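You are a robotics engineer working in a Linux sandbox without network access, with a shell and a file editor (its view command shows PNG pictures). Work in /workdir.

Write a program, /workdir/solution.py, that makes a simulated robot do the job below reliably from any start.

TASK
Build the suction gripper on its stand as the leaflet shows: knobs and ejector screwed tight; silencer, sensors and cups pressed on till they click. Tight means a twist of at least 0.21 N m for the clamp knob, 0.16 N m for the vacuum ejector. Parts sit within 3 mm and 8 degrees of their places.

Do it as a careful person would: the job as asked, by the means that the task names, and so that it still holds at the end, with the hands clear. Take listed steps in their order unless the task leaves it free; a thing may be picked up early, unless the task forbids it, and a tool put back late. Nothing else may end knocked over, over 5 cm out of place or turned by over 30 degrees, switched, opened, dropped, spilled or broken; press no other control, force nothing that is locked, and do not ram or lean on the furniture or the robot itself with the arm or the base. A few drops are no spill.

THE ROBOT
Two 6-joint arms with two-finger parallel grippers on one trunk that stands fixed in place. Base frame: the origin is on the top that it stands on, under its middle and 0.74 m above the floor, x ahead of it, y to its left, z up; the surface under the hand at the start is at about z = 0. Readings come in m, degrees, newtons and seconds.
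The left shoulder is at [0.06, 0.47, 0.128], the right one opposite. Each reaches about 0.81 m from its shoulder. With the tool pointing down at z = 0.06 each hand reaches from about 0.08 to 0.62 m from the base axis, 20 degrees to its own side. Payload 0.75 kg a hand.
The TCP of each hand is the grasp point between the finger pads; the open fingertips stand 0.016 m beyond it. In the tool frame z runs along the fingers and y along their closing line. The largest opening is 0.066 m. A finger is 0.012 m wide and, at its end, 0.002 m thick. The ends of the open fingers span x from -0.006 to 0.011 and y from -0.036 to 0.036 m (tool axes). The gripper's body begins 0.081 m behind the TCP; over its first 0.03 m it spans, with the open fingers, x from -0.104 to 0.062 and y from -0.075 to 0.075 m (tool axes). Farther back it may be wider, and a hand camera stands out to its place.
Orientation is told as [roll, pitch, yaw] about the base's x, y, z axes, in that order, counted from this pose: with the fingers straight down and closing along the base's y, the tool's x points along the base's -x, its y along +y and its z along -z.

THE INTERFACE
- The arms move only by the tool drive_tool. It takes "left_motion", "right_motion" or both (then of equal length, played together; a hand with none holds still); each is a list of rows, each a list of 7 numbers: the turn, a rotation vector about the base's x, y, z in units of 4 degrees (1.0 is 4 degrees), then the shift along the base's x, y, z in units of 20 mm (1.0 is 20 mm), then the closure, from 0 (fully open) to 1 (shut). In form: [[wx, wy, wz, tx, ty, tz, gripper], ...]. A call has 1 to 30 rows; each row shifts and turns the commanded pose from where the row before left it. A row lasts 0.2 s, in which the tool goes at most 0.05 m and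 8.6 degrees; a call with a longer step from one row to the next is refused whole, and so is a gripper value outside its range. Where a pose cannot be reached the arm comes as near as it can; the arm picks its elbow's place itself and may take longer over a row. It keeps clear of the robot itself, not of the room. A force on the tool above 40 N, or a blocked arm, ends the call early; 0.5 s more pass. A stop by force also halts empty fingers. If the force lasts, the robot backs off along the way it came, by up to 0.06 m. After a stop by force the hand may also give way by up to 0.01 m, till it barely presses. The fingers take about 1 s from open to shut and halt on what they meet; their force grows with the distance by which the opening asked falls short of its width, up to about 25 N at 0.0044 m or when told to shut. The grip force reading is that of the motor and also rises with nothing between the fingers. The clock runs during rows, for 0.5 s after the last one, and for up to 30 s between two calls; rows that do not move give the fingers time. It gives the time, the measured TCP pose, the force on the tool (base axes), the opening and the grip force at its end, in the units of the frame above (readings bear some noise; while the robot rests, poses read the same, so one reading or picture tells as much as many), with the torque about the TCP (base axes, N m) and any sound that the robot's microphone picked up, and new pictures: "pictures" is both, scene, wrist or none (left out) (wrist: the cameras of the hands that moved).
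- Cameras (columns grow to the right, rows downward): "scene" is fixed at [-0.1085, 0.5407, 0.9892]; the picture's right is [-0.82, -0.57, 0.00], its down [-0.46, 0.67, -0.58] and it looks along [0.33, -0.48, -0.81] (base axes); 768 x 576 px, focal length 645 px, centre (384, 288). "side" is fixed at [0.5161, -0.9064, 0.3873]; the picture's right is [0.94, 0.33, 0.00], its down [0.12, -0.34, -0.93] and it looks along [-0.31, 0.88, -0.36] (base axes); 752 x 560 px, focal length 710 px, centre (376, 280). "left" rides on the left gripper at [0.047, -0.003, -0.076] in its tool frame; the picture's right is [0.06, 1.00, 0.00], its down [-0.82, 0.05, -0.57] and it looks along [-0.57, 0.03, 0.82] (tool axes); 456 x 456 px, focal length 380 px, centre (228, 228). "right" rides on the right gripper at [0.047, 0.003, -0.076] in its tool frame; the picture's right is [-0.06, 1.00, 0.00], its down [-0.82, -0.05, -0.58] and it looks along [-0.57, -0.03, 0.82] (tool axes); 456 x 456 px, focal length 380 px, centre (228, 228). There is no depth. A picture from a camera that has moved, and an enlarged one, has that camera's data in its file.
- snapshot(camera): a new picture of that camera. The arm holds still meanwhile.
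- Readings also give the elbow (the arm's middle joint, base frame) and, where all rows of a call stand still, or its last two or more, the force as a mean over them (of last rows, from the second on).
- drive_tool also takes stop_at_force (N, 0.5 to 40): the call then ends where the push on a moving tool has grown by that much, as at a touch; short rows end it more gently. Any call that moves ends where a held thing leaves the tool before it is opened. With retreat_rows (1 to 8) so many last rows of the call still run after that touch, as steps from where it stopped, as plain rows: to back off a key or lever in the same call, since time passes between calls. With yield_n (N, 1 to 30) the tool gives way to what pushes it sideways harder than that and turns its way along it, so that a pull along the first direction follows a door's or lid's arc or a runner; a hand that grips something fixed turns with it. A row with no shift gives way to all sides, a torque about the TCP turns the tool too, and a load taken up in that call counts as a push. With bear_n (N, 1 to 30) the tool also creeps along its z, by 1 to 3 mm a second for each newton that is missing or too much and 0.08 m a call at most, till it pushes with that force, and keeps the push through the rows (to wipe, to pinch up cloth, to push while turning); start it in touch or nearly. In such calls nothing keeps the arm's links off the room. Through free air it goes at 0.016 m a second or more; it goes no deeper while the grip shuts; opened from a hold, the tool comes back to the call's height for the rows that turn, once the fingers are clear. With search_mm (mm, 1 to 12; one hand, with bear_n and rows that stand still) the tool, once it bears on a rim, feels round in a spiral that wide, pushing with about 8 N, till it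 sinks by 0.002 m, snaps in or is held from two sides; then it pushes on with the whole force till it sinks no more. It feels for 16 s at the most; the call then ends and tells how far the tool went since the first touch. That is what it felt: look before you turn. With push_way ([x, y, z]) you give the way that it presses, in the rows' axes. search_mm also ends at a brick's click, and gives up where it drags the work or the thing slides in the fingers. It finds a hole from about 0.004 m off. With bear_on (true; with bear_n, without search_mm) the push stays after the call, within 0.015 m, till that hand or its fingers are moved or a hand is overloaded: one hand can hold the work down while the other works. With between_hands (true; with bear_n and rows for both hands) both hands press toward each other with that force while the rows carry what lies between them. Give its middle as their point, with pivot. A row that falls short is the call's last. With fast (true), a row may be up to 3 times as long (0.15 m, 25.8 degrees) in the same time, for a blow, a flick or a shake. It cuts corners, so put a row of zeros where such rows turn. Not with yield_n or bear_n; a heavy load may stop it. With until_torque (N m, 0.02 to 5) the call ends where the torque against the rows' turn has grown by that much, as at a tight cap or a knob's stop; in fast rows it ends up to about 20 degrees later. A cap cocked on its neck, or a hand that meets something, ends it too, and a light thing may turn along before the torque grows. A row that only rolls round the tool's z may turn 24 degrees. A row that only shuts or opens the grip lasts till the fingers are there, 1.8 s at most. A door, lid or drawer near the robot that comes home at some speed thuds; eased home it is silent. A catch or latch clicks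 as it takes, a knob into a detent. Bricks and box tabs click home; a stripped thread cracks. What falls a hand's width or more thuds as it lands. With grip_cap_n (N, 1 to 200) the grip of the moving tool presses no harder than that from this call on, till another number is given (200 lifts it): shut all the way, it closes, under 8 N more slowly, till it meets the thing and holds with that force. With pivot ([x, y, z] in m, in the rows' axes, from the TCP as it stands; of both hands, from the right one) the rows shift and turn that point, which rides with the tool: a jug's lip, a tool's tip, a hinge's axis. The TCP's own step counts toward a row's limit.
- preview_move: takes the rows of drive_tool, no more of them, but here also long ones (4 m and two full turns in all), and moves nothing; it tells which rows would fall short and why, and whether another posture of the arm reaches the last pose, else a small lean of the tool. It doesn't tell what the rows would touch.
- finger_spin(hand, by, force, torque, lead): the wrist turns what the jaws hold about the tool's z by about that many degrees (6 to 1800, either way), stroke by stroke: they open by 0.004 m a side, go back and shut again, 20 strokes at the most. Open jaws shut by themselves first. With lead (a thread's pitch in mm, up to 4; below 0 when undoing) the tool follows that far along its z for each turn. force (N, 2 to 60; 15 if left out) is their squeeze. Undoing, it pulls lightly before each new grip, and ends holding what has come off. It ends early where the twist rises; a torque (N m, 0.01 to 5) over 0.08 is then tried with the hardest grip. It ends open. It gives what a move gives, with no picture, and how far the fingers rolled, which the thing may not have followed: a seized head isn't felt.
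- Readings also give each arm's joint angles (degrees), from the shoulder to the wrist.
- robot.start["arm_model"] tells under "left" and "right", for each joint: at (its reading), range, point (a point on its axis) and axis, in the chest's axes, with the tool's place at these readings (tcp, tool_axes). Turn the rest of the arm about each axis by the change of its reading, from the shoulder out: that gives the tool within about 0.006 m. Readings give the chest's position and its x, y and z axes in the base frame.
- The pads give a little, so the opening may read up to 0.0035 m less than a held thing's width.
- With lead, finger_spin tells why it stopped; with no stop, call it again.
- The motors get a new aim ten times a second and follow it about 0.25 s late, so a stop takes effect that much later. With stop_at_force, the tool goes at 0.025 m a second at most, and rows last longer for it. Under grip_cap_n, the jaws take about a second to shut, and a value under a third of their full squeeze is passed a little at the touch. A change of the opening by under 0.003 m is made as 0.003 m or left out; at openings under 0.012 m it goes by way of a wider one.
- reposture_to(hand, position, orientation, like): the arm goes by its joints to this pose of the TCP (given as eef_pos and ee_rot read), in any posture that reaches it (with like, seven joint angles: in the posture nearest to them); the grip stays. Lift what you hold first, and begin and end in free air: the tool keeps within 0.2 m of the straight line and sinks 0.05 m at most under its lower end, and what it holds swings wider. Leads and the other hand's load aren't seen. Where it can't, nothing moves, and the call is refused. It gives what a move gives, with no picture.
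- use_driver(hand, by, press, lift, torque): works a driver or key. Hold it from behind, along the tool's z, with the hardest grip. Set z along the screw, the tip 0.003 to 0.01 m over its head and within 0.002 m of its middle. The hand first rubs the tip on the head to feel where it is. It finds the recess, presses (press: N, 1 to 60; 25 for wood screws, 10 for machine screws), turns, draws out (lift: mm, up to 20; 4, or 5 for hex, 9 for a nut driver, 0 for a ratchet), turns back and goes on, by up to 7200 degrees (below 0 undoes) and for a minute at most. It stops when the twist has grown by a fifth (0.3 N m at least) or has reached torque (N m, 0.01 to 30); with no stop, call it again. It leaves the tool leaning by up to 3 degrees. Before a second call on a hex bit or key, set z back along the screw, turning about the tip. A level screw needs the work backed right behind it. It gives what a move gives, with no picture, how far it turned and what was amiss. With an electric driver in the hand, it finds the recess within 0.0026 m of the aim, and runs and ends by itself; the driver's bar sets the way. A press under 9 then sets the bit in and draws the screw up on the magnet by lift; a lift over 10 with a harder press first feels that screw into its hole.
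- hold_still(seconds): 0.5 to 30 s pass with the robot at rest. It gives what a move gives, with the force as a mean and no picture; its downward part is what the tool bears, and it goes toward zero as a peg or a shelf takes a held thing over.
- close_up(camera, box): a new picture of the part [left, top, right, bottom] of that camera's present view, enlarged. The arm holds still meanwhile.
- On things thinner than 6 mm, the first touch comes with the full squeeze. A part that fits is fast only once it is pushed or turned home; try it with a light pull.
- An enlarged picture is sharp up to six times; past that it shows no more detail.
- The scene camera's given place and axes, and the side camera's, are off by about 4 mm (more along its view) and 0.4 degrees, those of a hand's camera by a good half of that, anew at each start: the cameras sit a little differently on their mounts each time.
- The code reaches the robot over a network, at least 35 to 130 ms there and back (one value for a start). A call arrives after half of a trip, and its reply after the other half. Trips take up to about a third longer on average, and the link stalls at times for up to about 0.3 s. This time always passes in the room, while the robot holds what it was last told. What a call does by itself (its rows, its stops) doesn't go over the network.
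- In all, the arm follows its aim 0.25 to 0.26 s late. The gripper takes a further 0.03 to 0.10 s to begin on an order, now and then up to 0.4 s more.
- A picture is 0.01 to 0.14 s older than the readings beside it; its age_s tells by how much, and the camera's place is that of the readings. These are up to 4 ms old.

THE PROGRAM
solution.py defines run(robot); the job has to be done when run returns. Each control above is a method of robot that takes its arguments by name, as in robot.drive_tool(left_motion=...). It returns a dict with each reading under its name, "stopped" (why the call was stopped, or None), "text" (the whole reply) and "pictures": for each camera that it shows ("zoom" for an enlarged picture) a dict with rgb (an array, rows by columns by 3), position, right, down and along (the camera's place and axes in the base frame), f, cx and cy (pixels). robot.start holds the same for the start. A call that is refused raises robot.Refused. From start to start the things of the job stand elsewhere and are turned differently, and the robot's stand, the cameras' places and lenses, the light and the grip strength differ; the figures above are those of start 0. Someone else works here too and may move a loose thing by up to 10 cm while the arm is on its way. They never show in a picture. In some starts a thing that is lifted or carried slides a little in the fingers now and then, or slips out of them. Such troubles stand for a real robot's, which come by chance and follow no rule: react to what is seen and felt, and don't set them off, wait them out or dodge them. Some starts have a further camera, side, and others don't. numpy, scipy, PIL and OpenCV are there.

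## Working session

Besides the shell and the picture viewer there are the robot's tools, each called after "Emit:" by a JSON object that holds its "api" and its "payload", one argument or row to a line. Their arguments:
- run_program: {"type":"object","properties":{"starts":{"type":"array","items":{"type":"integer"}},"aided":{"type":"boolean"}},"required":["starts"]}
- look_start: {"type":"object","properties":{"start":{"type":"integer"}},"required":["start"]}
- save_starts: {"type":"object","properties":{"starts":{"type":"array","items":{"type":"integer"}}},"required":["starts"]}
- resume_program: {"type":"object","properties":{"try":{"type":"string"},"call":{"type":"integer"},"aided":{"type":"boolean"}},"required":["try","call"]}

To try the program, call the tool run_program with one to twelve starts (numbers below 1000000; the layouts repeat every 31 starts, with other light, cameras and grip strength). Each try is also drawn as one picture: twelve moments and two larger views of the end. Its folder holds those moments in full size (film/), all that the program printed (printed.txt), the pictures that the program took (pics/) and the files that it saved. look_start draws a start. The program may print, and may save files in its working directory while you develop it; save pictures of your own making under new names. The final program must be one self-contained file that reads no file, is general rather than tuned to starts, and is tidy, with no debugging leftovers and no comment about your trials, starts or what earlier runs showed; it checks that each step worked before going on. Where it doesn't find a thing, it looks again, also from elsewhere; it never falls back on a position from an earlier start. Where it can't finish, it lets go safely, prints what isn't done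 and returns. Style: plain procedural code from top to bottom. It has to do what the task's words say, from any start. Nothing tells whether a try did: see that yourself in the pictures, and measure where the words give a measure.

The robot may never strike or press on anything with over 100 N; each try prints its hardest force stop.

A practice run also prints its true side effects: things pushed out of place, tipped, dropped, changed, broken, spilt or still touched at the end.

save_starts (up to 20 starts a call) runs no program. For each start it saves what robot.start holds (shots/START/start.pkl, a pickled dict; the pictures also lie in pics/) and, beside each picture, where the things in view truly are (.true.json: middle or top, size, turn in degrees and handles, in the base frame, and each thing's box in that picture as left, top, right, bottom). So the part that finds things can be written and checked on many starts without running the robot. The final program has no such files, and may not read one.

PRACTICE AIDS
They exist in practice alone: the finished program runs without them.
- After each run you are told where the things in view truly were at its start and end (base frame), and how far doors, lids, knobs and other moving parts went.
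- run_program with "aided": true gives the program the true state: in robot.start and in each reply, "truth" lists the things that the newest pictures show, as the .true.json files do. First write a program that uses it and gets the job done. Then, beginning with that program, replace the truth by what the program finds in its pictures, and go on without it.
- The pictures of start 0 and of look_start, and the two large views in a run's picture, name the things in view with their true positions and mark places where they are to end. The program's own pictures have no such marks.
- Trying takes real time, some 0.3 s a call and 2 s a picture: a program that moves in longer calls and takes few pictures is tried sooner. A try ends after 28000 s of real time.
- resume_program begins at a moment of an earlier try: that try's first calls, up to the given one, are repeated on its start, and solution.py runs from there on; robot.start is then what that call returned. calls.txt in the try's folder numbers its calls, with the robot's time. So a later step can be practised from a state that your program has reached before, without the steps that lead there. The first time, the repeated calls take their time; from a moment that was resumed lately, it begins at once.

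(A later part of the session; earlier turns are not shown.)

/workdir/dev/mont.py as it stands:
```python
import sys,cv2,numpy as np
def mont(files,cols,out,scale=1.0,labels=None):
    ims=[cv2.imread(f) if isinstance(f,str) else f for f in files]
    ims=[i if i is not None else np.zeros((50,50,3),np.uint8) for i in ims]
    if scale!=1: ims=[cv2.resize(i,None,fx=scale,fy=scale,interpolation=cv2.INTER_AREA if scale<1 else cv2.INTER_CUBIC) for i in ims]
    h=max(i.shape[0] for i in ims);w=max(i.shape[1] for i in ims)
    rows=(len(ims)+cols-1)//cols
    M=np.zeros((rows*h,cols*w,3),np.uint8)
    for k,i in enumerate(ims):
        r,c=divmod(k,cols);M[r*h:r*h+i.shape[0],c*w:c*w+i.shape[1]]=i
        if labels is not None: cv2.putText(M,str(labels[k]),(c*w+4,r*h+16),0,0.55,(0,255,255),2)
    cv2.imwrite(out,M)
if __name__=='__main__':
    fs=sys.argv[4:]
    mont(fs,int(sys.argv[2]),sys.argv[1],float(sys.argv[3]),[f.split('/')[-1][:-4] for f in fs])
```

```bash
cd /workdir; sed -n '1,2p;24,105p' runs/004_start3/printed.txt | cut -c1-150 | sed 's/(0, 0, 0)//; s/None//' | awk '{print}' | cut -c1-135; python3 dev/mont.py tmp/a.png 3 1 $(ls runs/004_start3/pics/0*_right.png | tail -10 | sed -n '1p;4p;8p')
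```

```text
t0 1798146361.8244538 /workdir/runs/004_start3 2 3.13.15 (main, Aug  5 2026, 12:25:43) [GCC 15.3.0]
start 0.0 [0.3468, -0.2321, 0.2329] [-0.5, 0.6, 0.2] [0.6, -0.1, 0.1] 0.066 0.0 [39.7, 3.1, 0.0, 85.3, 0.0, 92.4, 39.4]  0.00
chest position: [-0.0, 0.0001, 0.1281]
chest axes: [[1.0, 0.0, 0.0], [0.0, 1.0, 0.0], [0.0, 0.0, 1.0]]
(, (0, 0, 0)) 1.6 [0.3468, -0.2321, 0.2329] [-0.5, 0.6, 0.2] [-1.1, 0.0, -1.0] 0.066 0.0 [39.7, 3.1, 0.0, 85.3, 0.0, 92.4, 39.4]  2.02
((-50, 0, -80), ) 3.2 [0.2974, -0.2303, 0.1509] [-1.0, 1.0, 0.3] [4.1, 3.7, 1.0] 0.066 0.1 [45.2, -1.3, 0.0, 106.5, 0.0, 76.3, 44.9]  4
(, (0, 0, 0)) 4.0 [0.2972, -0.2306, 0.1506] [-1.0, 1.0, 0.3] [3.5, 3.2, 1.1] 0.066 0.0 [45.2, -1.3, 0.0, 106.6, 0.0, 76.2, 44.9]  5.21
(, (0, 0, 0)) 4.8 [0.2971, -0.2306, 0.1506] [-1.0, 1.0, 0.3] [3.7, 3.4, 1.0] 0.066 0.1 [45.2, -1.3, 0.0, 106.6, 0.0, 76.2, 44.9]  6.42
([1.0, 0, 0], ) 5.7 [0.297, -0.2307, 0.1505] [-1.0, 1.0, 0.3] [3.2, 3.4, 1.4] 0.066 0.1 [45.2, -1.4, 0.0, 106.7, 0.0, 76.2, 44.9]  7.55
([1.0, 0, 0], ) 6.5 [0.297, -0.2307, 0.1506] [-1.0, 1.0, 0.3] [2.5, 2.6, 0.5] 0.066 0.0 [45.2, -1.4, 0.0, 106.7, 0.0, 76.2, 44.9]  9.75
([1.0, 0, 0], ) 7.3 [0.298, -0.2315, 0.1507] [-1.0, 1.0, 0.2] [3.3, 2.8, -0.1] 0.066 0.0 [45.1, -1.4, 0.0, 106.7, 0.0, 76.1, 44.8]  10.
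([1.0, 0, 0], ) 8.1 [0.2989, -0.2326, 0.1507] [-1.0, 1.0, 0.2] [1.4, 1.1, -0.2] 0.066 0.0 [44.8, -1.4, 0.0, 106.7, 0.0, 76.1, 44.6]  11
([1.0, 0, 0], ) 8.9 [0.2991, -0.2328, 0.1508] [-1.0, 1.0, 0.2] [0.0, 0.5, -0.8] 0.066 0.1 [44.8, -1.4, 0.0, 106.7, 0.0, 76.1, 44.5]  12
([1.0, 0, 0], ) 9.8 [0.2997, -0.2336, 0.1509] [-1.0, 0.9, 0.2] [-0.6, -0.6, -1.7] 0.066 0.0 [44.6, -1.4, 0.0, 106.6, 0.0, 76.1, 44.4]  
([1.0, 0, 0], ) 10.6 [0.3002, -0.234, 0.1511] [-0.9, 0.9, 0.2] [-1.5, -1.5, -0.9] 0.066 0.0 [44.5, -1.4, 0.0, 106.6, 0.0, 76.1, 44.3]  
([-1.0, 0, 0], ) 11.4 [0.3005, -0.2337, 0.1511] [-0.9, 0.9, 0.2] [-1.4, 0.2, -0.9] 0.066 0.0 [44.5, -1.4, 0.0, 106.6, 0.0, 76.1, 44.3] 
([-1.0, 0, 0], ) 12.2 [0.3005, -0.2337, 0.1511] [-0.9, 0.9, 0.2] [0.4, 0.6, 0.6] 0.066 0.0 [44.5, -1.4, 0.0, 106.6, 0.0, 76.1, 44.3]  1
([-1.0, 0, 0], ) 13.0 [0.3006, -0.2337, 0.1512] [-0.9, 0.9, 0.2] [1.1, 0.5, -0.1] 0.066 0.1 [44.5, -1.4, 0.0, 106.6, 0.0, 76.1, 44.3]  
([-1.0, 0, 0], ) 13.8 [0.3, -0.2328, 0.1511] [-0.9, 0.9, 0.2] [2.6, 2.6, -0.1] 0.066 0.0 [44.7, -1.4, 0.0, 106.6, 0.0, 76.1, 44.4]  20.
([-1.0, 0, 0], ) 14.7 [0.2999, -0.2328, 0.1511] [-0.9, 0.9, 0.2] [2.2, 2.0, -1.2] 0.066 0.0 [44.7, -1.4, 0.0, 106.6, 0.0, 76.1, 44.4]  
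([-1.0, 0, 0], ) 15.6 [0.2997, -0.2328, 0.1511] [-0.9, 0.9, 0.2] [3.5, 3.7, 0.1] 0.066 0.0 [44.7, -1.5, 0.0, 106.6, 0.0, 76.1, 44.5]  2
([-1.0, 0, 0], ) 16.4 [0.2978, -0.2324, 0.1514] [-0.9, 0.8, 0.2] [4.2, 3.2, 0.5] 0.066 0.0 [45.0, -1.6, 0.0, 106.8, 0.0, 76.1, 44.7]  2
([0, 1.0, 0], ) 17.2 [0.2977, -0.2324, 0.1514] [-0.9, 0.8, 0.2] [1.7, 2.3, 0.2] 0.066 0.1 [45.0, -1.6, 0.0, 106.8, 0.0, 76.1, 44.7]  25
([0, 1.0, 0], ) 18.0 [0.2968, -0.2316, 0.1513] [-0.9, 0.8, 0.2] [2.8, 1.2, -0.5] 0.066 0.0 [45.2, -1.7, 0.0, 106.8, 0.0, 76.1, 44.9]  2
([0, 1.0, 0], ) 18.8 [0.2966, -0.2315, 0.1514] [-0.9, 0.8, 0.2] [1.6, 2.3, 0.0] 0.066 0.0 [45.2, -1.7, 0.0, 106.8, 0.0, 76.1, 45.0]  28
([0, 1.0, 0], ) 19.6 [0.2952, -0.2301, 0.1513] [-0.9, 0.8, 0.2] [-0.4, 0.0, -1.4] 0.066 0.1 [45.6, -1.7, 0.0, 106.8, 0.0, 76.1, 45.3]  
([0, 1.0, 0], ) 20.5 [0.295, -0.2297, 0.1517] [-0.9, 0.8, 0.2] [-1.7, -2.0, -1.1] 0.066 0.0 [45.7, -1.7, 0.0, 106.8, 0.0, 76.1, 45.4]  
([0, 1.0, 0], ) 21.3 [0.2951, -0.2296, 0.1518] [-0.9, 0.8, 0.2] [-1.4, -2.3, -0.4] 0.066 0.1 [45.7, -1.7, 0.0, 106.8, 0.0, 76.1, 45.4] 
([0, 1.0, 0], ) 22.2 [0.2949, -0.2284, 0.1529] [-0.7, 0.6, 0.2] [-3.7, -3.1, -2.1] 0.066 0.0 [45.8, -1.7, 0.0, 106.6, 0.0, 76.1, 45.6] 
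([0, -1.0, 0], ) 23.0 [0.295, -0.2283, 0.153] [-0.7, 0.6, 0.2] [-0.6, -0.8, -0.6] 0.066 0.1 [45.8, -1.7, 0.0, 106.6, 0.0, 76.1, 45.6]  
([0, -1.0, 0], ) 23.8 [0.295, -0.2282, 0.153] [-0.7, 0.6, 0.2] [-1.1, -1.3, 0.1] 0.066 0.0 [45.8, -1.7, 0.0, 106.5, 0.0, 76.1, 45.6]  3
([0, -1.0, 0], ) 24.6 [0.2951, -0.2282, 0.153] [-0.7, 0.6, 0.2] [1.5, 1.7, 0.4] 0.066 0.1 [45.8, -1.7, 0.0, 106.5, 0.0, 76.1, 45.5]  37
([0, -1.0, 0], ) 25.4 [0.2952, -0.2283, 0.153] [-0.7, 0.6, 0.2] [0.6, 0.8, 1.2] 0.066 0.1 [45.8, -1.7, 0.0, 106.5, 0.0, 76.1, 45.5]  39
([0, -1.0, 0], ) 26.2 [0.2958, -0.2293, 0.1527] [-0.7, 0.6, 0.2] [2.6, 3.3, 2.0] 0.066 0.0 [45.6, -1.7, 0.0, 106.6, 0.0, 76.1, 45.4]  4
([0, -1.0, 0], ) 27.0 [0.2962, -0.2302, 0.152] [-0.8, 0.7, 0.2] [2.7, 4.1, 1.5] 0.066 0.0 [45.5, -1.7, 0.0, 106.7, 0.0, 76.1, 45.2]  42
([0, -1.0, 0], ) 27.9 [0.2963, -0.2313, 0.1513] [-0.9, 0.8, 0.2] [3.7, 3.9, 0.9] 0.066 0.1 [45.3, -1.7, 0.0, 106.9, 0.0, 76.1, 45.0]  4
([0, 0, 1.0], ) 28.6 [0.2963, -0.2314, 0.1513] [-0.9, 0.8, 0.2] [2.6, 2.8, -0.2] 0.066 0.1 [45.3, -1.7, 0.0, 106.9, 0.0, 76.1, 45.0]  4
([0, 0, 1.0], ) 29.5 [0.2962, -0.2316, 0.1519] [-0.8, 0.7, 0.2] [3.2, 4.1, -0.2] 0.066 0.1 [45.3, -1.8, 0.0, 106.9, 0.0, 76.1, 45.0]  4
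([0, 0, 1.0], ) 30.3 [0.2958, -0.232, 0.1519] [-0.9, 0.8, 0.2] [1.7, 2.1, -1.9] 0.066 0.1 [45.3, -1.9, 0.0, 106.9, 0.0, 76.2, 45.0]  48
([0, 0, 1.0], ) 31.1 [0.2953, -0.2325, 0.1522] [-1.1, 1.0, 0.2] [1.1, 1.1, -2.9] 0.066 0.1 [45.3, -1.9, 0.0, 106.9, 0.0, 76.4, 45.0]  4
([0, 0, 1.0], ) 31.9 [0.2949, -0.233, 0.1524] [-1.2, 1.1, 0.2] [0.4, 0.9, -2.3] 0.066 0.1 [45.3, -1.9, 0.0, 106.9, 0.0, 76.6, 45.0]  50
([0, 0, 1.0], ) 32.7 [0.2947, -0.2333, 0.1529] [-1.3, 1.2, 0.2] [0.1, -0.2, -2.3] 0.066 0.1 [45.3, -1.9, 0.0, 106.8, 0.0, 76.8, 45.0]  
([0, 0, 1.0], ) 33.5 [0.295, -0.2328, 0.1545] [-1.2, 1.1, 0.2] [0.6, 0.0, -3.6] 0.066 0.2 [45.3, -1.9, 0.0, 106.5, 0.0, 77.1, 45.0]  52
([0, 0, -1.0], ) 34.4 [0.2951, -0.2328, 0.1547] [-1.2, 1.1, 0.2] [2.3, 1.1, -0.5] 0.066 0.2 [45.3, -1.9, 0.0, 106.5, 0.0, 77.1, 45.0]  
([0, 0, -1.0], ) 35.2 [0.2951, -0.2327, 0.1548] [-1.2, 1.1, 0.2] [1.3, 1.3, -0.7] 0.066 0.2 [45.3, -1.9, 0.0, 106.5, 0.0, 77.1, 45.0]  
([0, 0, -1.0], ) 36.0 [0.2954, -0.2324, 0.1549] [-1.1, 1.0, 0.2] [2.8, 2.3, -0.7] 0.066 0.0 [45.3, -2.0, 0.0, 106.5, 0.0, 77.0, 45.0]  
([0, 0, -1.0], ) 36.8 [0.2961, -0.232, 0.1551] [-0.9, 0.9, 0.3] [3.5, 2.7, 0.3] 0.066 0.0 [45.3, -2.0, 0.0, 106.5, 0.0, 76.8, 45.0]  57
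([0, 0, -1.0], ) 37.6 [0.2961, -0.2322, 0.1542] [-0.9, 0.8, 0.2] [3.8, 4.3, 1.1] 0.066 0.1 [45.2, -2.0, 0.0, 106.6, 0.0, 76.6, 45.0]  5
([0, 0, -1.0], ) 38.5 [0.296, -0.2323, 0.1539] [-0.9, 0.8, 0.2] [2.7, 3.8, 1.8] 0.066 0.1 [45.2, -2.0, 0.0, 106.7, 0.0, 76.5, 45.0]  60
([0, 0, -1.0], ) 39.3 [0.296, -0.2323, 0.1531] [-0.8, 0.7, 0.2] [2.8, 3.0, 1.4] 0.066 0.0 [45.2, -2.0, 0.0, 106.9, 0.0, 76.2, 45.0]  61
(, [0.5, 0, 0]) 40.1 [0.2959, -0.2318, 0.1516] [-0.6, 0.7, 0.3] [4.0, 3.4, 0.6] 0.066 0.1 [45.2, -2.0, 0.0, 107.2, 0.1, 75.7, 44.8]  62
(, [0.5, 0, 0]) 40.9 [0.2968, -0.2318, 0.1516] [0.0, 0.9, 0.4] [3.4, 3.4, 1.1] 0.066 0.1 [44.8, -2.0, 0.0, 107.2, 0.7, 75.5, 44.2]  64.
(, [0.5, 0, 0]) 41.8 [0.2966, -0.2315, 0.151] [0.4, 0.6, 0.4] [4.6, 3.8, 0.5] 0.066 0.1 [44.8, -2.3, 0.0, 107.7, 0.8, 74.8, 44.2]  65.9
(, [0.5, 0, 0]) 42.6 [0.297, -0.2315, 0.1504] [0.9, 0.9, 0.4] [4.5, 3.4, 0.5] 0.066 0.2 [44.4, -2.3, 0.0, 107.8, 1.4, 74.6, 43.6]  66.9
(, [-0.5, 0, 0]) 43.4 [0.2972, -0.2318, 0.1504] [0.9, 0.9, 0.3] [3.5, 2.7, 0.3] 0.066 0.0 [44.4, -2.4, 0.0, 107.9, 1.3, 74.5, 43.7]  67
(, [-0.5, 0, 0]) 44.2 [0.2961, -0.2331, 0.1504] [0.2, 0.8, 0.2] [1.4, 1.0, -2.0] 0.066 0.1 [44.7, -2.4, 0.0, 107.9, 0.8, 74.9, 44.2]  6
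(, [-0.5, 0, 0]) 45.1 [0.2948, -0.234, 0.1509] [-0.1, 1.1, 0.2] [-1.5, -0.9, -2.5] 0.066 0.0 [44.7, -2.4, 0.0, 107.8, 0.7, 75.5, 44.3] 
(, [-0.5, 0, 0]) 45.9 [0.2944, -0.234, 0.1521] [-0.7, 0.8, 0.1] [-1.5, -1.6, -1.9] 0.066 0.1 [45.2, -2.4, 0.0, 107.6, 0.1, 75.9, 45.0] 
(, [0, 0.5, 0]) 46.7 [0.2949, -0.2337, 0.1527] [-0.5, 0.9, 0.2] [-3.0, -1.7, -2.1] 0.066 0.0 [45.0, -2.4, 0.0, 107.4, 0.3, 76.0, 44.7] 
(, [0, 0.5, 0]) 47.5 [0.2939, -0.2335, 0.1536] [-0.5, 1.3, 0.2] [-3.6, -3.7, -1.1] 0.066 0.0 [45.0, -2.4, 0.0, 107.2, 0.6, 76.4, 44.5] 
(, [0, 0.5, 0]) 48.3 [0.2945, -0.2336, 0.1537] [-0.5, 1.6, 0.2] [-3.6, -3.4, -1.4] 0.066 0.1 [44.7, -2.2, 0.0, 107.0, 0.9, 76.7, 44.2] 
(, [0, 0.5, 0]) 49.1 [0.2947, -0.2341, 0.1534] [-0.4, 2.2, 0.3] [-2.9, -3.3, -1.3] 0.066 0.2 [44.4, -1.9, 0.0, 106.8, 1.3, 77.0, 43.7] 
(, [0, -0.5, 0]) 50.0 [0.295, -0.2341, 0.1534] [-0.5, 2.2, 0.2] [-3.4, -2.3, -1.0] 0.066 0.1 [44.4, -1.9, 0.0, 106.8, 1.3, 77.1, 43.8] 
(, [0, -0.5, 0]) 50.8 [0.2955, -0.2333, 0.1531] [-0.7, 1.6, 0.2] [-0.3, -1.1, 0.5] 0.066 0.1 [44.7, -1.9, 0.0, 106.8, 0.7, 76.8, 44.3] 
(, [0, -0.5, 0]) 51.6 [0.2959, -0.2328, 0.1531] [-0.6, 1.5, 0.2] [1.8, 1.5, 0.7] 0.066 0.0 [44.8, -1.9, 0.0, 106.8, 0.6, 76.6, 44.4]  7
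(, [0, -0.5, 0]) 52.4 [0.2959, -0.2321, 0.1531] [-0.9, 1.0, 0.1] [2.2, 1.4, 0.6] 0.066 0.1 [45.2, -1.9, 0.0, 106.8, 0.1, 76.4, 45.0]  7
(, [0, 0, 0.5]) 53.3 [0.2965, -0.2322, 0.153] [-0.9, 0.7, 0.3] [2.9, 2.8, 1.3] 0.066 0.0 [45.2, -1.9, 0.0, 106.8, -0.1, 76.3, 44.9]  80
(, [0, 0, 0.5]) 54.1 [0.2965, -0.2317, 0.1521] [-0.7, 0.7, 1.4] [3.2, 4.4, 1.0] 0.066 0.0 [45.2, -1.9, 0.0, 107.0, 0.0, 75.9, 43.8]  80
(, [0, 0, 0.5]) 55.0 [0.2963, -0.2319, 0.1522] [-0.7, 0.7, 1.6] [1.0, 0.9, -1.2] 0.066 0.1 [45.2, -1.9, 0.0, 107.0, 0.0, 76.0, 43.6]  8
(, [0, 0, 0.5]) 55.8 [0.2963, -0.232, 0.1522] [-0.8, 0.7, 1.6] [2.0, 1.2, 0.5] 0.066 0.1 [45.2, -2.0, 0.0, 107.0, 0.0, 76.0, 43.6]  82.
(, [0, 0, -0.5]) 56.6 [0.2963, -0.232, 0.1522] [-0.8, 0.7, 1.6] [1.3, 1.9, 0.6] 0.066 0.1 [45.2, -2.0, 0.0, 107.0, 0.0, 76.0, 43.6]  83
(, [0, 0, -0.5]) 57.4 [0.2963, -0.2321, 0.1522] [-0.8, 0.7, 1.3] [1.8, 1.9, -0.3] 0.066 0.1 [45.3, -2.0, 0.0, 107.1, -0.1, 76.0, 43.9] 
(, [0, 0, -0.5]) 58.2 [0.2958, -0.2325, 0.1521] [-0.9, 0.7, 0.8] [0.1, 1.2, -0.8] 0.066 0.1 [45.2, -2.0, 0.0, 107.1, -0.1, 76.1, 44.4] 
(, [0, 0, -0.5]) 59.1 [0.2958, -0.2317, 0.1512] [-0.7, 0.7, 0.7] [3.2, 4.6, 0.7] 0.066 0.0 [45.2, -2.0, 0.0, 107.3, 0.1, 75.7, 44.5]  8
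(, (0, 0, 0)) 60.1 [0.2957, -0.2319, 0.1512] [-0.7, 0.7, 0.3] [0.6, 0.9, -1.2] 0.059 0.0 [45.2, -2.0, 0.0, 107.3, 0.0, 75.8, 44.9]  88.
(, (0, 0, 0)) 61.1 [0.2955, -0.2321, 0.1514] [-0.8, 0.8, 0.3] [0.2, -0.4, -1.9] 0.046 0.0 [45.2, -2.0, 0.0, 107.2, 0.0, 75.9, 44.9]  90
(, (0, 0, 0)) 62.1 [0.2959, -0.2328, 0.1515] [-0.8, 0.6, 0.3] [1.8, 0.8, 1.6] 0.033 0.1 [45.2, -2.0, 0.0, 107.3, -0.1, 75.8, 44.9]  92.
(, (0, 0, 0)) 63.1 [0.2959, -0.2326, 0.1516] [-0.7, 0.8, 0.4] [-0.3, -1.1, -1.3] 0.02 0.1 [45.1, -2.0, 0.0, 107.2, 0.1, 75.8, 44.7]  94
(, (0, 0, 0)) 64.2 [0.2957, -0.2329, 0.1517] [-0.7, 0.9, 0.4] [-0.3, -1.1, -1.2] 0.013 0.0 [45.1, -2.0, 0.0, 107.2, 0.1, 76.0, 44.7]  9
(, (0, 0, 0)) 65.2 [0.296, -0.2331, 0.1517] [-0.8, 0.8, 0.4] [2.6, 1.3, 0.2] 0.006 0.0 [45.1, -2.0, 0.0, 107.2, 0.0, 75.9, 44.7]  97.86
(, (0, 0, 0)) 66.4 [0.2956, -0.2327, 0.1518] [-0.7, 0.8, 0.4] [-0.6, -0.5, -2.0] 0.004 0.0 [45.1, -2.0, 0.0, 107.2, 0.2, 75.9, 44.6]  9
(, (0, 0, 0)) 67.7 [0.2959, -0.2329, 0.1519] [-0.7, 0.7, 0.5] [1.2, 2.4, 0.6] 0.0 17.9 [45.1, -2.1, 0.0, 107.2, 0.1, 75.9, 44.6]  102.4
(, (0, 0, 0)) 69.3 [0.2961, -0.2332, 0.1519] [-0.8, 0.7, 0.5] [2.6, 1.6, -0.2] 0.0659 0.1 [45.1, -2.1, 0.0, 107.2, -0.1, 76.0, 44.6]  1
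clock: 69.3
```

View /workdir/tmp/a.png

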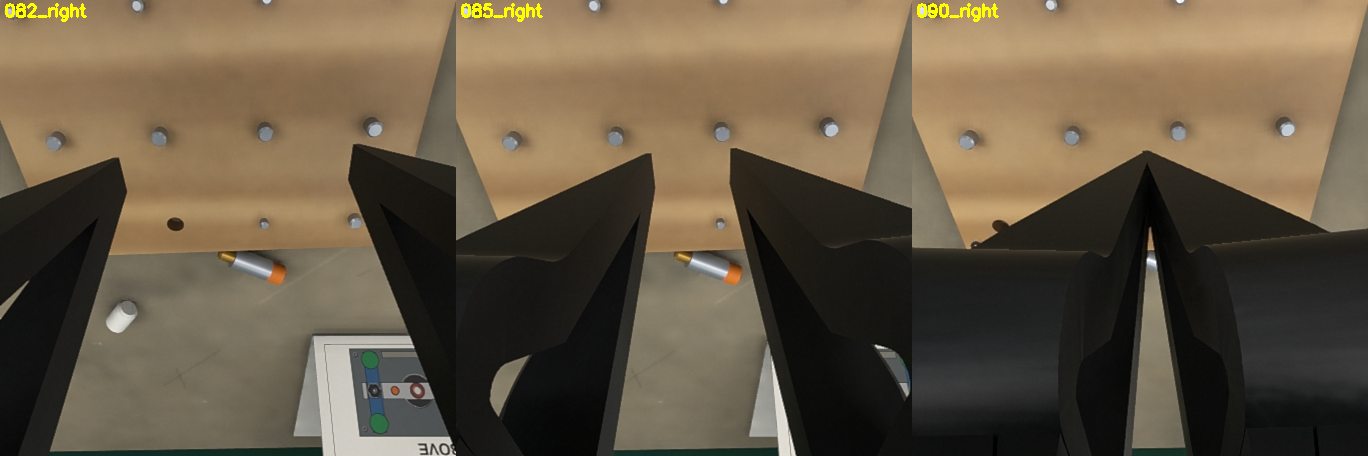

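```bash
cd /workdir; cat > dev/util.py <<'E'
import json,cv2,numpy as np,pickle,glob,sys,os
sys.path.insert(0,'/workdir/dev')
from mont import mont
np.set_printoptions(precision=4,suppress=True,linewidth=170)
def load(path):
    p=json.load(open(path[:-4]+'.json'))
    for k in('position','right','down','along'): p[k]=np.array(p[k])
    p['rgb']=cv2.imread(path)[:,:,::-1].copy()
    return p
def ray(p,u,v): return p['along']+p['right']*(u-p['cx'])/p['f']+p['down']*(v-p['cy'])/p['f']
def onz(p,u,v,z):
    d=ray(p,u,v); return p['position']+d*(z-p['position'][2])/d[2]
def height(p,u,v,xy):
    d=ray(p,u,v); t=np.dot(np.array(xy[:2])-p['position'][:2],d[:2])/np.dot(d[:2],d[:2]); return p['position'][2]+t*d[2]
E
python3 - <<'E'
import sys; sys.path.insert(0,'dev')
from util import *
p=load('runs/003_start1/pics/007_zoom.png')
o=lambda u,v,z:onz(p,u-768,v,z)
C=[o(807,322,.012),o(1069,518,.012),o(1496,268,.012),o(1232,114,.012)]
c=np.mean(C,0); ex=(C[3]+C[0]-C[1]-C[2]); ex/=np.linalg.norm(ex); ey=np.array([-ex[1],ex[0],0])
print('stand',c,np.degrees(np.arctan2(ex[1],ex[0])))
L=lambda P:np.array([(P-c)@ex,(P-c)@ey,P[2]])*1000
print('corners',[L(x) for x in C])
print('screws',[L(o(u,v,.0125)) for u,v in[(844,322),(1070,485),(1458,261),(1228,127)]])
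for b,t in[((912,309),(912,222)),((1105,444),(1109,356)),((1398,277),(1405,192)),((1202,159),(1207,78))]:
    B=o(*b,.012); print('post',L(B),height(p,t[0]-768,t[1],B))
print('puck',height(p,1159-768,247,c), np.linalg.norm(o(1084,247,.034)-o(1234,247,.034)))
print('dowel',L(o(1123,264,.034)),L(o(1195,226,.034)),height(p,1123-768,249,o(1123,264,.034)))
print('block',[L(o(u,v,.034)) for u,v in[(964,322),(1013,355),(1049,336),(1000,303),(1259,167),(1308,197),(1340,180),(1291,151)]])
print('label',[L(o(u,v,.012)) for u,v in[(1158,422),(1179,437),(1386,318),(1365,304)]])
p=load('runs/003_start1/pics/008_zoom.png')
o=lambda u,v,z:onz(p,u,v-576,z)
C=[o(53,876,.014),o(369,1048,.014),o(707,853,.014),o(391,706,.014)]
c=np.mean(C,0); ex=(C[3]+C[0]-C[1]-C[2]); ex/=np.linalg.norm(ex); ey=np.array([-ex[1],ex[0],0])
print('board',c,np.degrees(np.arctan2(ex[1],ex[0])))
print('corners',[L(x) for x in C])
print('screws',[L(o(u,v,.0145)) for u,v in[(82,872),(368,1028),(679,848),(394,716)]])
print('holes',[L(o(u,v,.014)) for u,v in[(313,785),(393,744)]])
print('pegs',np.array([L(o(u,v,.014)) for u,v in[(141,870),(229,825),(253,929),(341,882),(426,837),(506,794),(371,993),(459,943),(543,895),(623,850)]]))
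p=load('runs/003_start1/pics/009_zoom.png')
o=lambda u,v,z:onz(p,u-768,v-576,z)
print(height(p,820-768,1012-576,o(821,1056,0)))
Z=.018
C=[o(787,936,Z),o(820,1012,Z),o(1498,832,Z),o(1447,762,Z)]
c=np.mean(C,0); ex=(C[3]+C[2]-C[1]-C[0]); ex/=np.linalg.norm(ex); ey=np.array([-ex[1],ex[0],0])
print('spine',[L(x) for x in C])
print([L(o(u,v,Z)) for u,v in[(879,954),(1010,918),(1150,882),(1284,846),(1409,814),(832,1008),(851,1003),(941,978),(961,973)]])
print(height(p,1151-768,853-576,c))
p=load('shots/1/pics/000_scene.png')
B=onz(p,453,245,0);print('leaflet',B,onz(p,290,314,0))
E
```

```text
stand [ 0.3119 -0.0364  0.012 ] -0.48184426860070767
corners [array([ 79.9236, 122.8571,  12.    ]), array([-79.008 , 123.2611,  12.    ]), array([ -78.1427, -123.2611,   12.    ]), array([  77.2271, -122.8571,   12.    ])]
screws [array([ 69.5991, 111.6103,  12.5   ]), array([-65.6741, 110.3965,  12.5   ]), array([ -64.8999, -114.2486,   12.5   ]), array([  70.3204, -113.2228,   12.5   ])]
post [58.8414 84.0365 12.    ] 0.05619571506368315
post [-56.0844  82.8886  12.    ] 0.05540748099244175
post [-55.7955 -86.7825  12.    ] 0.055347378660591806
post [ 60.0832 -86.4591  12.    ] 0.05477448146667163
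puck 0.037070182342331726 0.06208267800164253
dowel [ 4.2305 16.8498 34.    ] [  4.3213 -24.8019  34.    ] 0.04157610688905866
block [array([16.7305, 92.595 , 34.    ]), array([-11.7892,  91.9191,  34.    ]), array([-11.8866,  72.809 ,  34.    ]), array([16.8855, 73.1952, 34.    ]), array([ 17.7167, -76.8738,  34.    ]), array([-11.4619, -76.4739,  34.    ]), array([-11.495, -96.254,  34.   ]), array([ 17.3946, -96.3909,  34.    ])]
label [array([-59.6987,  57.6396,  12.    ]), array([-71.6116,  57.8192,  12.    ]), array([-71.7955, -61.6022,  12.    ]), array([-59.6889, -62.1176,  12.    ])]
board [ 0.3214 -0.3342  0.014 ] -0.024174444786882163
corners [array([ 88.5694, 120.0437,  14.    ]), array([-87.8153, 118.8745,  14.    ]), array([ -90.0371, -118.8745,   14.    ]), array([  89.283 , -120.0437,   14.    ])]
screws [array([ 81.9369, 108.333 ,  14.5   ]), array([-78.8209, 108.3558,  14.5   ]), array([ -79.7139, -112.1994,   14.5   ]), array([  81.485 , -112.3555,   14.5   ])]
holes [array([ 64.8698, -31.2272,  14.    ]), array([ 64.9846, -90.745 ,  14.    ])]
pegs [[ 66.4372  86.3771  14.    ]
 [ 66.5363  26.4731  14.    ]
 [  2.0136  85.7384  14.    ]
 [  1.7212  26.2766  14.    ]
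 [  1.2074 -33.612   14.    ]
 [  1.0638 -93.0604  14.    ]
 [-62.8121  86.2051  14.    ]
 [-63.1203  26.689   14.    ]
 [-63.2926 -33.0871  14.    ]
 [-63.8296 -92.2251  14.    ]]
0.018712458464694492
spine [array([-107.5449,   14.852 ,   18.    ]), array([-107.4814,  -14.852 ,   18.    ]), array([107.9073, -15.5331,  18.    ]), array([107.1189,  15.5331,  18.    ])]
[array([-84.4953,  -0.1761,  18.    ]), array([-43.6486,   0.302 ,  18.    ]), array([ 0.7108, -0.0689, 18.    ]), array([44.4568,  0.1318, 18.    ]), array([85.9426, -0.2619, 18.    ]), array([-103.7916,  -14.585 ,   18.    ]), array([-98.0888, -14.6177,  18.    ]), array([-70.6531, -14.32  ,  18.    ]), array([-64.5683, -14.4454,  18.    ])]
0.03045699797953172
leaflet [ 0.4937 -0.222   0.    ] [0.5119 0.1385 0.    ]
```

```bash
cd /workdir; python3 - <<'E'
import pickle,numpy as np
for s in (0,1,5,9,14,20,27):
    d=pickle.load(open(f'shots/{s}/start.pkl','rb'))
    a=d['arm_model']['right']; P=np.array(a['point'])
    print(s,d['chest position'],P[1],np.linalg.norm(P[3]-P[1]).round(4),np.linalg.norm(P[5]-P[3]).round(4),np.linalg.norm(np.array(a['tcp'])-P[5]).round(4),{c:(p['f'],p['rgb'].shape[:2]) for c,p in d['pictures'].items()})
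E
mkdir -p src; cat > src/a_kin.py <<'E'
import time
import numpy as np
import cv2
from scipy.spatial.transform import Rotation

DEG = np.pi / 180
MM = 0.001
EX, EY, EZ = np.eye(3)
SIDES = ("left", "right")


# ---------------------------------------------------------------- poses (4 x 4 matrices, metres)

def unit(v):
    return v / max(np.linalg.norm(v), 1e-12)


def turn(rotvec):
    return cv2.Rodrigues(np.asarray(rotvec, float))[0]


def rotvec(R):
    return Rotation.from_matrix(R[:3, :3]).as_rotvec()


def rot_y(a):
    c, s = np.cos(a), np.sin(a)
    return np.array([[c, 0, s], [0, 1, 0], [-s, 0, c]])


def rot_z(a):
    c, s = np.cos(a), np.sin(a)
    return np.array([[c, -s, 0], [s, c, 0], [0, 0, 1]])


def pose(p=(0, 0, 0), R=None):
    T = np.eye(4)
    T[:3, 3] = p
    if R is not None:
        T[:3, :3] = R
    return T


def inv(T):
    return pose(-T[:3, :3].T @ T[:3, 3], T[:3, :3].T)


def apply(T, P):
    return np.asarray(P, float) @ T[:3, :3].T + T[:3, 3]


def shifted(T, d):
    return pose(T[:3, 3] + d, T[:3, :3])


def wrap(a):
    return (a + np.pi) % (2 * np.pi) - np.pi


def between(A, B, s):
    return pose(A[:3, 3] + s * (B[:3, 3] - A[:3, 3]), turn(s * rotvec(B[:3, :3] @ A[:3, :3].T)) @ A[:3, :3])


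DOWN = np.diag([-1.0, 1.0, -1.0])

# ---------------------------------------------------------------- arm kinematics

SHOULDER = {"left": np.array([0.06, 0.47, 0.128]), "right": np.array([0.06, -0.47, 0.128])}
UPPER, FORE, HAND, CRANK = 0.30594, 0.3, 0.1998, np.arctan(0.2)
Q_LOW = np.array([-175, -104, 2, -175, -105, -175]) * DEG
Q_HIGH = np.array([175, 70, 178, 175, 126, 175]) * DEG


def arm_points(side, q):
    """Elbow and wrist centre."""
    out = np.array([np.cos(q[0]), np.sin(q[0]), 0])
    elbow = SHOULDER[side] + UPPER * (np.sin(q[1] + CRANK) * out + np.cos(q[1] + CRANK) * EZ)
    return elbow, elbow + FORE * (np.sin(q[1] + q[2]) * out + np.cos(q[1] + q[2]) * EZ)


def forward(side, q):
    R = rot_z(q[0]) @ rot_y(q[1] + q[2]) @ rot_z(q[3]) @ rot_y(q[4]) @ rot_z(q[5])
    return pose(arm_points(side, q)[1] + HAND * R[:, 2], R)


def inverse(side, T):
    """Joint angles for a tool pose (elbow up, wrist bent down), or None beyond reach."""
    w = T[:3, 3] - HAND * T[:3, 2] - SHOULDER[side]
    r, d = np.hypot(w[0], w[1]), np.linalg.norm(w)
    if not 0.05 < d < UPPER + FORE - 1e-4:
        return None
    upper = np.arctan2(r, w[2]) - np.arccos((UPPER ** 2 + d * d - FORE ** 2) / (2 * UPPER * d))
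    fore = np.arctan2(r - UPPER * np.sin(upper), w[2] - UPPER * np.cos(upper))
    waist = np.arctan2(w[1], w[0])
    W = (rot_z(waist) @ rot_y(fore)).T @ T[:3, :3]
    return np.array([waist, upper - CRANK, fore - upper + CRANK, np.arctan2(W[1, 2], W[0, 2]),
                     np.arccos(np.clip(W[2, 2], -1, 1)), np.arctan2(W[2, 1], -W[2, 0])])


def read_pose(reply, side):
    R = Rotation.from_euler("xyz", reply[side + "_ee_rot"], degrees=True).as_matrix()
    return pose(reply[side + "_eef_pos"], R @ DOWN)

E
cat > dev/exp_base.py <<'E'
import pickle
S={}
LOG=[]
def call(name,**k):
    r=getattr(S['robot'],name)(**k)
    if 'clock' in r: S['last']=r
    LOG.append((name,k,{a:b for a,b in r.items() if a!='pictures'},{s:S['cmd'][s].copy() for s in SIDES},S.get('tag')))
    return r
def begin(robot):
    S['robot']=robot; S['last']=robot.start
    S['cmd']={s:read_pose(robot.start,s) for s in SIDES}; S['grip']={s:0. for s in SIDES}
def finish(): pickle.dump(LOG,open('log.pkl','wb'))
def play(side,poses,grip=None,**k):
    if grip is not None: S['grip'][side]=grip
    for i in range(0,len(poses),30):
        rows=[]
        for T in poses[i:i+30]:
            C=S['cmd'][side]
            rows.append([*(rotvec(T[:3,:3]@C[:3,:3].T)/(4*DEG)),*((T[:3,3]-C[:3,3])/.02),S['grip'][side]])
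            S['cmd'][side]=T
        r=call('drive_tool',**{side+'_motion':[[float(x) for x in w] for w in rows]},**k)
    return r
def jpath(side,T,A=None):
    q0,q1=inverse(side,S['cmd'][side] if A is None else A),inverse(side,T)
    for n in range(2,200):
        s=np.linspace(0,1,n+1); s=0.5*s+0.5*(1-np.cos(np.pi*s))/2
        P=[forward(side,q0+(q1-q0)*x) for x in s]
        if all(np.linalg.norm(a[:3,3]-b[:3,3])<.045 and np.linalg.norm(rotvec(a[:3,:3]@b[:3,:3].T))<8*DEG for a,b in zip(P,P[1:])): return P[1:]
def go(side,T,**k): return play(side,jpath(side,T),**k)
def tool(p,yaw=0,tilt=0): return pose(p,rot_z(yaw*DEG)@rot_y(-tilt*DEG)@DOWN)
def ok(side,T):
    q=inverse(side,T); return q is not None and (q>Q_LOW+.05).all() and (q<Q_HIGH-.05).all() and q[2]>20*DEG
def park(side):
    s=1 if side=='left' else -1
    return go(side,tool((.33,s*.5,.25)))
def proj(p,P):
    d=np.array(P)-p['position']; return p['cx']+p['f']*d@p['right']/(d@p['along']),p['cy']+p['f']*d@p['down']/(d@p['along']),d@p['along']
def zoom_at(cam,p,P,size):
    u,v,z=proj(p,P); h=p['f']*size/z/2; H,W=p['rgb'].shape[:2]; w=h*W/H
    u=np.clip(u,w,W-w); v=np.clip(v,h,H-h)
    return call('close_up',camera=cam,box=[int(u-w),int(v-h),int(u+w),int(v+h)])
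E
cat > dev/exp2.py <<'E'
def run(robot):
    begin(robot); rng=np.random.default_rng(1)
    park('left'); park('right')
    call('snapshot',camera='scene')
    for side in SIDES:
        s=1 if side=='left' else -1
        S['tag']='view'
        n=0
        while n<18:
            yaw=-s*rng.uniform(-60,170); tilt=rng.uniform(-30,30); dist=rng.uniform(.07,.2)
            R=tool((0,0,0),yaw,tilt)[:3,:3]
            aim=np.array([.3,s*.02,.03])+rng.uniform(-.03,.03,3)*[1,1,0]
            T=pose(aim-R@unit(np.array([-.25,0,1]))*dist,R)
            if not ok(side,T) or T[2,3]<.105 or T[0,3]>.38: continue
            P=jpath(side,T)
            if min(x[2,3] for x in P)<.1: continue
            play(side,P,pictures='wrist'); n+=1
        go(side,tool((.3,s*.25,.2)))
        park(side)
    # friction
    side='right'; T0=tool((.3,-.12,.15),40); go(side,T0); q0=inverse(side,T0)
    for k in range(30):
        S['tag']='rand'
        play(side,jpath(side,forward(side,q0+rng.uniform(-2.5,2.5,6)*DEG)))
    for name,amps in dict(d6=[1,-.8,.65,-.5,.38,-.25,0],d12=[1,1,-.8,-.8,.6,.6,-.45,-.45,.3,.3,0],d10=[1.2,-1.1,1,-.9,.8,-.7,.6,-.5,.4,-.3,0]).items():
        for k in range(10):
            S['tag']=name
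            q=q0+rng.uniform(-2.5,2.5,6)*DEG
            play(side,jpath(side,forward(side,q))+[forward(side,q+a*np.array([.7,.7,-.7,1,1,1.5])*DEG) for a in amps])
    S['tag']='look'
    if 'side' in robot.start['pictures']:
        p=robot.start['pictures']['side']
        for yaw,g in((0,0),(0,1),(90,0),(90,1),(180,.5)):
            T=tool((.36,-.36,.12),yaw+np.degrees(np.arctan2(p['along'][1],p['along'][0]))-180 if p['along'][1]>0 else yaw)
            if not ok(side,T): continue
            go(side,T,grip=g); call('hold_still',seconds=.5)
            zoom_at('side',p,T[:3,3]+[0,0,.08],.25); zoom_at('side',p,T[:3,3]+[0,0,.03],.12)
    finish()
E
cat src/a_kin.py dev/exp_base.py dev/exp2.py > solution.py
```

```text
0 [0.0001, -0.0001, 0.128] [ 0.06 -0.47  0.  ] 0.3059 0.2999 0.1997 {'scene': (644.6, (576, 768)), 'right': (380.4, (456, 456)), 'left': (380.4, (456, 456)), 'side': (710.3, (560, 752))}
1 [0.0002, -0.0001, 0.1281] [ 0.06 -0.47  0.  ] 0.3059 0.3001 0.1997 {'scene': (763.1, (576, 768)), 'right': (380.4, (456, 456)), 'left': (380.4, (456, 456)), 'side': (769.3, (560, 752))}
5 [-0.0001, -0.0001, 0.1278] [ 0.06 -0.47  0.  ] 0.3059 0.3 0.1997 {'scene': (662.9, (576, 768)), 'right': (380.4, (456, 456)), 'left': (380.4, (456, 456)), 'side': (659.8, (560, 752))}
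9 [0.0001, -0.0, 0.128] [ 0.06 -0.47  0.  ] 0.3058 0.2999 0.1998 {'scene': (749.3, (576, 768)), 'right': (380.4, (456, 456)), 'left': (380.4, (456, 456)), 'side': (674.1, (560, 752))}
14 [0.0002, -0.0002, 0.128] [ 0.06 -0.47  0.  ] 0.3059 0.3001 0.1997 {'scene': (791.3, (576, 768)), 'right': (380.4, (456, 456)), 'left': (380.4, (456, 456)), 'side': (712.1, (560, 752))}
20 [-0.0001, -0.0002, 0.128] [ 0.06 -0.47  0.  ] 0.3059 0.3 0.1997 {'scene': (732.2, (576, 768)), 'right': (380.4, (456, 456)), 'left': (380.4, (456, 456)), 'side': (769.3, (560, 752))}
27 [-0.0001, 0.0001, 0.1279] [ 0.06 -0.47  0.  ] 0.3059 0.3 0.1997 {'scene': (587.1, (576, 768)), 'right': (380.4, (456, 456)), 'left': (380.4, (456, 456)), 'side': (762.5, (560, 752))}
```

Emit:
{"api": "run_program", "payload": {
  "starts": [1,0,8]
}}

```text
start 1: the program ran to its end; ended at 299 s after 127 calls; force stops 0; side effects: none; picture: runs/005_start1/film.png
truly, at the start (base frame, m): tool spine middle [0.089, 0.173, 0.023], turned -112.0 degrees; cross arm middle [0.395, 0.141, 0.025], turned 56.0 degrees; stem spring middle [0.267, -0.187, 0.013], turned -131.0 degrees; stem spring middle [0.377, -0.208, 0.013], turned -179.0 degrees; cross arm middle [0.232, 0.324, 0.025], turned -2.0 degrees; stem spring middle [0.316, -0.309, 0.027], turned 126.0 degrees; stem spring middle [0.319, -0.489, 0.013], turned 55.0 degrees; clamp knob middle [0.25, 0.128, 0.01], turned -150.0 degrees; pan sensor middle [0.312, -0.203, 0.008], turned -22.0 degrees; suction cup middle [0.27, -0.082, 0.024], turned -98.0 degrees; suction cup middle [0.36, -0.08, 0.024], turned -27.0 degrees; clamp knob middle [0.296, 0.254, 0.01], turned 83.0 degrees; pan sensor middle [0.535, -0.447, 0.008],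 turned -26.0 degrees; suction cup middle [0.446, -0.395, 0.012], turned -2.0 degrees; suction cup middle [0.509, -0.31, 0.012], turned 165.0 degrees; vacuum ejector middle [0.178, -0.32, 0.014], turned -137.0 degrees
truly, at the end (base frame, m): tool spine middle [0.089, 0.173, 0.023], turned -112.0 degrees; cross arm middle [0.395, 0.141, 0.025], turned 56.0 degrees; stem spring middle [0.267, -0.187, 0.013], turned -131.0 degrees; stem spring middle [0.377, -0.208, 0.013], turned -179.0 degrees; cross arm middle [0.232, 0.324, 0.025], turned -2.0 degrees; stem spring middle [0.316, -0.309, 0.027], turned 126.0 degrees; stem spring middle [0.319, -0.489, 0.013], turned 55.0 degrees; clamp knob middle [0.25, 0.128, 0.01], turned -150.0 degrees; pan sensor middle [0.312, -0.203, 0.008], turned -22.0 degrees; suction cup middle [0.27, -0.082, 0.024], turned -98.0 degrees; suction cup middle [0.36, -0.08, 0.024], turned -27.0 degrees; clamp knob middle [0.296, 0.254, 0.01], turned 83.0 degrees; pan sensor middle [0.535, -0.447, 0.008], turned -26.0 degrees; suction cup middle [0.446, -0.395, 0.012], turned -2.0 degrees; suction cup middle [0.509, -0.31, 0.012], turned 165.0 degrees; vacuum ejector middle [0.178, -0.32, 0.014], turned -137.0 degrees

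start 0: the program ran to its end; ended at 300 s after 127 calls; force stops 0; side effects: none; picture: runs/005_start0/film.png
truly, at the start (base frame, m): tool spine middle [0.195, 0.279, 0.023], turned 37.0 degrees; cross arm middle [0.438, 0.339, 0.025], turned -171.0 degrees; stem spring middle [0.388, 0.004, 0.013], turned 2.0 degrees; stem spring middle [0.369, -0.13, 0.008], turned 49.0 degrees; cross arm middle [0.234, 0.439, 0.025], turned 118.0 degrees; stem spring middle [0.266, -0.211, 0.027], turned -41.0 degrees; stem spring middle [0.418, -0.19, 0.013], turned 138.0 degrees; clamp knob middle [0.374, 0.234, 0.01], turned -102.0 degrees; pan sensor middle [0.065, -0.161, 0.008], turned 8.0 degrees; suction cup middle [0.436, -0.275, 0.012], turned 170.0 degrees; suction cup middle [0.385, -0.44, 0.012], turned 175.0 degrees; clamp knob middle [0.105, 0.101, 0.01], turned -151.0 degrees; pan sensor middle [0.143, -0.024, 0.008], turned -164.0 degrees; suction cup middle [0.126, -0.357, 0.012], turned -39.0 degrees; suction cup middle [0.285, -0.145, 0.013], turned 123.0 degrees; vacuum ejector middle [0.232, -0.436, 0.014], turned -125.0 degrees
truly, at the end (base frame, m): tool spine middle [0.195, 0.279, 0.023], turned 37.0 degrees; cross arm middle [0.438, 0.339, 0.025], turned -171.0 degrees; stem spring middle [0.388, 0.004, 0.013], turned 2.0 degrees; stem spring middle [0.369, -0.13, 0.008], turned 49.0 degrees; cross arm middle [0.234, 0.439, 0.025], turned 118.0 degrees; stem spring middle [0.266, -0.211, 0.027], turned -41.0 degrees; stem spring middle [0.418, -0.19, 0.013], turned 138.0 degrees; clamp knob middle [0.374, 0.234, 0.01], turned -102.0 degrees; pan sensor middle [0.065, -0.161, 0.008], turned 8.0 degrees; suction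 cup middle [0.436, -0.275, 0.012], turned 170.0 degrees; suction cup middle [0.385, -0.44, 0.012], turned 175.0 degrees; clamp knob middle [0.105, 0.101, 0.01], turned -151.0 degrees; pan sensor middle [0.143, -0.024, 0.008], turned -164.0 degrees; suction cup middle [0.126, -0.357, 0.012], turned -39.0 degrees; suction cup middle [0.285, -0.145, 0.013], turned 123.0 degrees; vacuum ejector middle [0.232, -0.436, 0.014], turned -125.0 degrees

start 8: the program ran to its end; ended at 303 s after 127 calls; force stops 0; side effects: none; picture: runs/005_start8/film.png
truly, at the start (base frame, m): tool spine middle [0.167, 0.331, 0.023], turned 157.0 degrees; cross arm middle [0.432, 0.169, 0.025], turned -152.0 degrees; stem spring middle [0.487, -0.009, 0.013], turned -177.0 degrees; stem spring middle [0.337, -0.285, 0.027], turned -178.0 degrees; cross arm middle [0.353, 0.427, 0.025], turned 133.0 degrees; stem spring middle [0.444, -0.376, 0.013], turned -53.0 degrees; stem spring middle [0.183, -0.338, 0.013], turned 131.0 degrees; clamp knob middle [0.169, 0.198, 0.01], turned -39.0 degrees; pan sensor middle [0.324, -0.498, 0.008], turned -30.0 degrees; suction cup middle [0.206, 0.037, 0.012], turned 19.0 degrees; suction cup middle [0.449, -0.056, 0.012], turned 113.0 degrees; clamp knob middle [0.339, 0.288, 0.01], turned -162.0 degrees; pan sensor middle [0.465, -0.179, 0.008], turned 179.0 degrees; suction cup middle [0.276, -0.527, 0.012], turned -65.0 degrees; suction cup middle [0.212, -0.21, 0.012], turned -24.0 degrees; vacuum ejector middle [0.182, -0.094, 0.014], turned -113.0 degrees
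truly, at the end (base frame, m): tool spine middle [0.167, 0.331, 0.023], turned 157.0 degrees; cross arm middle [0.432, 0.169, 0.025], turned -152.0 degrees; stem spring middle [0.487, -0.009, 0.013], turned -177.0 degrees; stem spring middle [0.337, -0.285, 0.027], turned -178.0 degrees; cross arm middle [0.353, 0.427, 0.025], turned 133.0 degrees; stem spring middle [0.444, -0.376, 0.013], turned -53.0 degrees; stem spring middle [0.183, -0.338, 0.013], turned 131.0 degrees; clamp knob middle [0.169, 0.198, 0.01], turned -39.0 degrees; pan sensor middle [0.324, -0.498, 0.008], turned -30.0 degrees; suction cup middle [0.206, 0.037, 0.012], turned 19.0 degrees; suction cup middle [0.449, -0.056, 0.012], turned 113.0 degrees; clamp knob middle [0.339, 0.288, 0.01], turned -162.0 degrees; pan sensor middle [0.465, -0.179, 0.008], turned 179.0 degrees; suction cup middle [0.276, -0.527, 0.012], turned -65.0 degrees; suction cup middle [0.212, -0.21, 0.012], turned -24.0 degrees; vacuum ejector middle [0.182, -0.094, 0.014], turned -113.0 degrees
```

```bash
cd /workdir; Z=$(ls runs/005_start1/pics/*zoom.png); echo $Z; python3 dev/mont.py tmp/a.png 3 0.7 $(echo $Z | cut -d' ' -f1,2,3,5,6,7); python3 dev/mont.py tmp/b.png 4 0.8 $(ls runs/005_start1/pics/*_right.png | sed -n '2,9p')
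```

```text
runs/005_start1/pics/139_zoom.png runs/005_start1/pics/140_zoom.png runs/005_start1/pics/143_zoom.png runs/005_start1/pics/144_zoom.png runs/005_start1/pics/147_zoom.png runs/005_start1/pics/148_zoom.png runs/005_start1/pics/152_zoom.png runs/005_start1/pics/153_zoom.png runs/005_start1/pics/156_zoom.png runs/005_start1/pics/157_zoom.png
```

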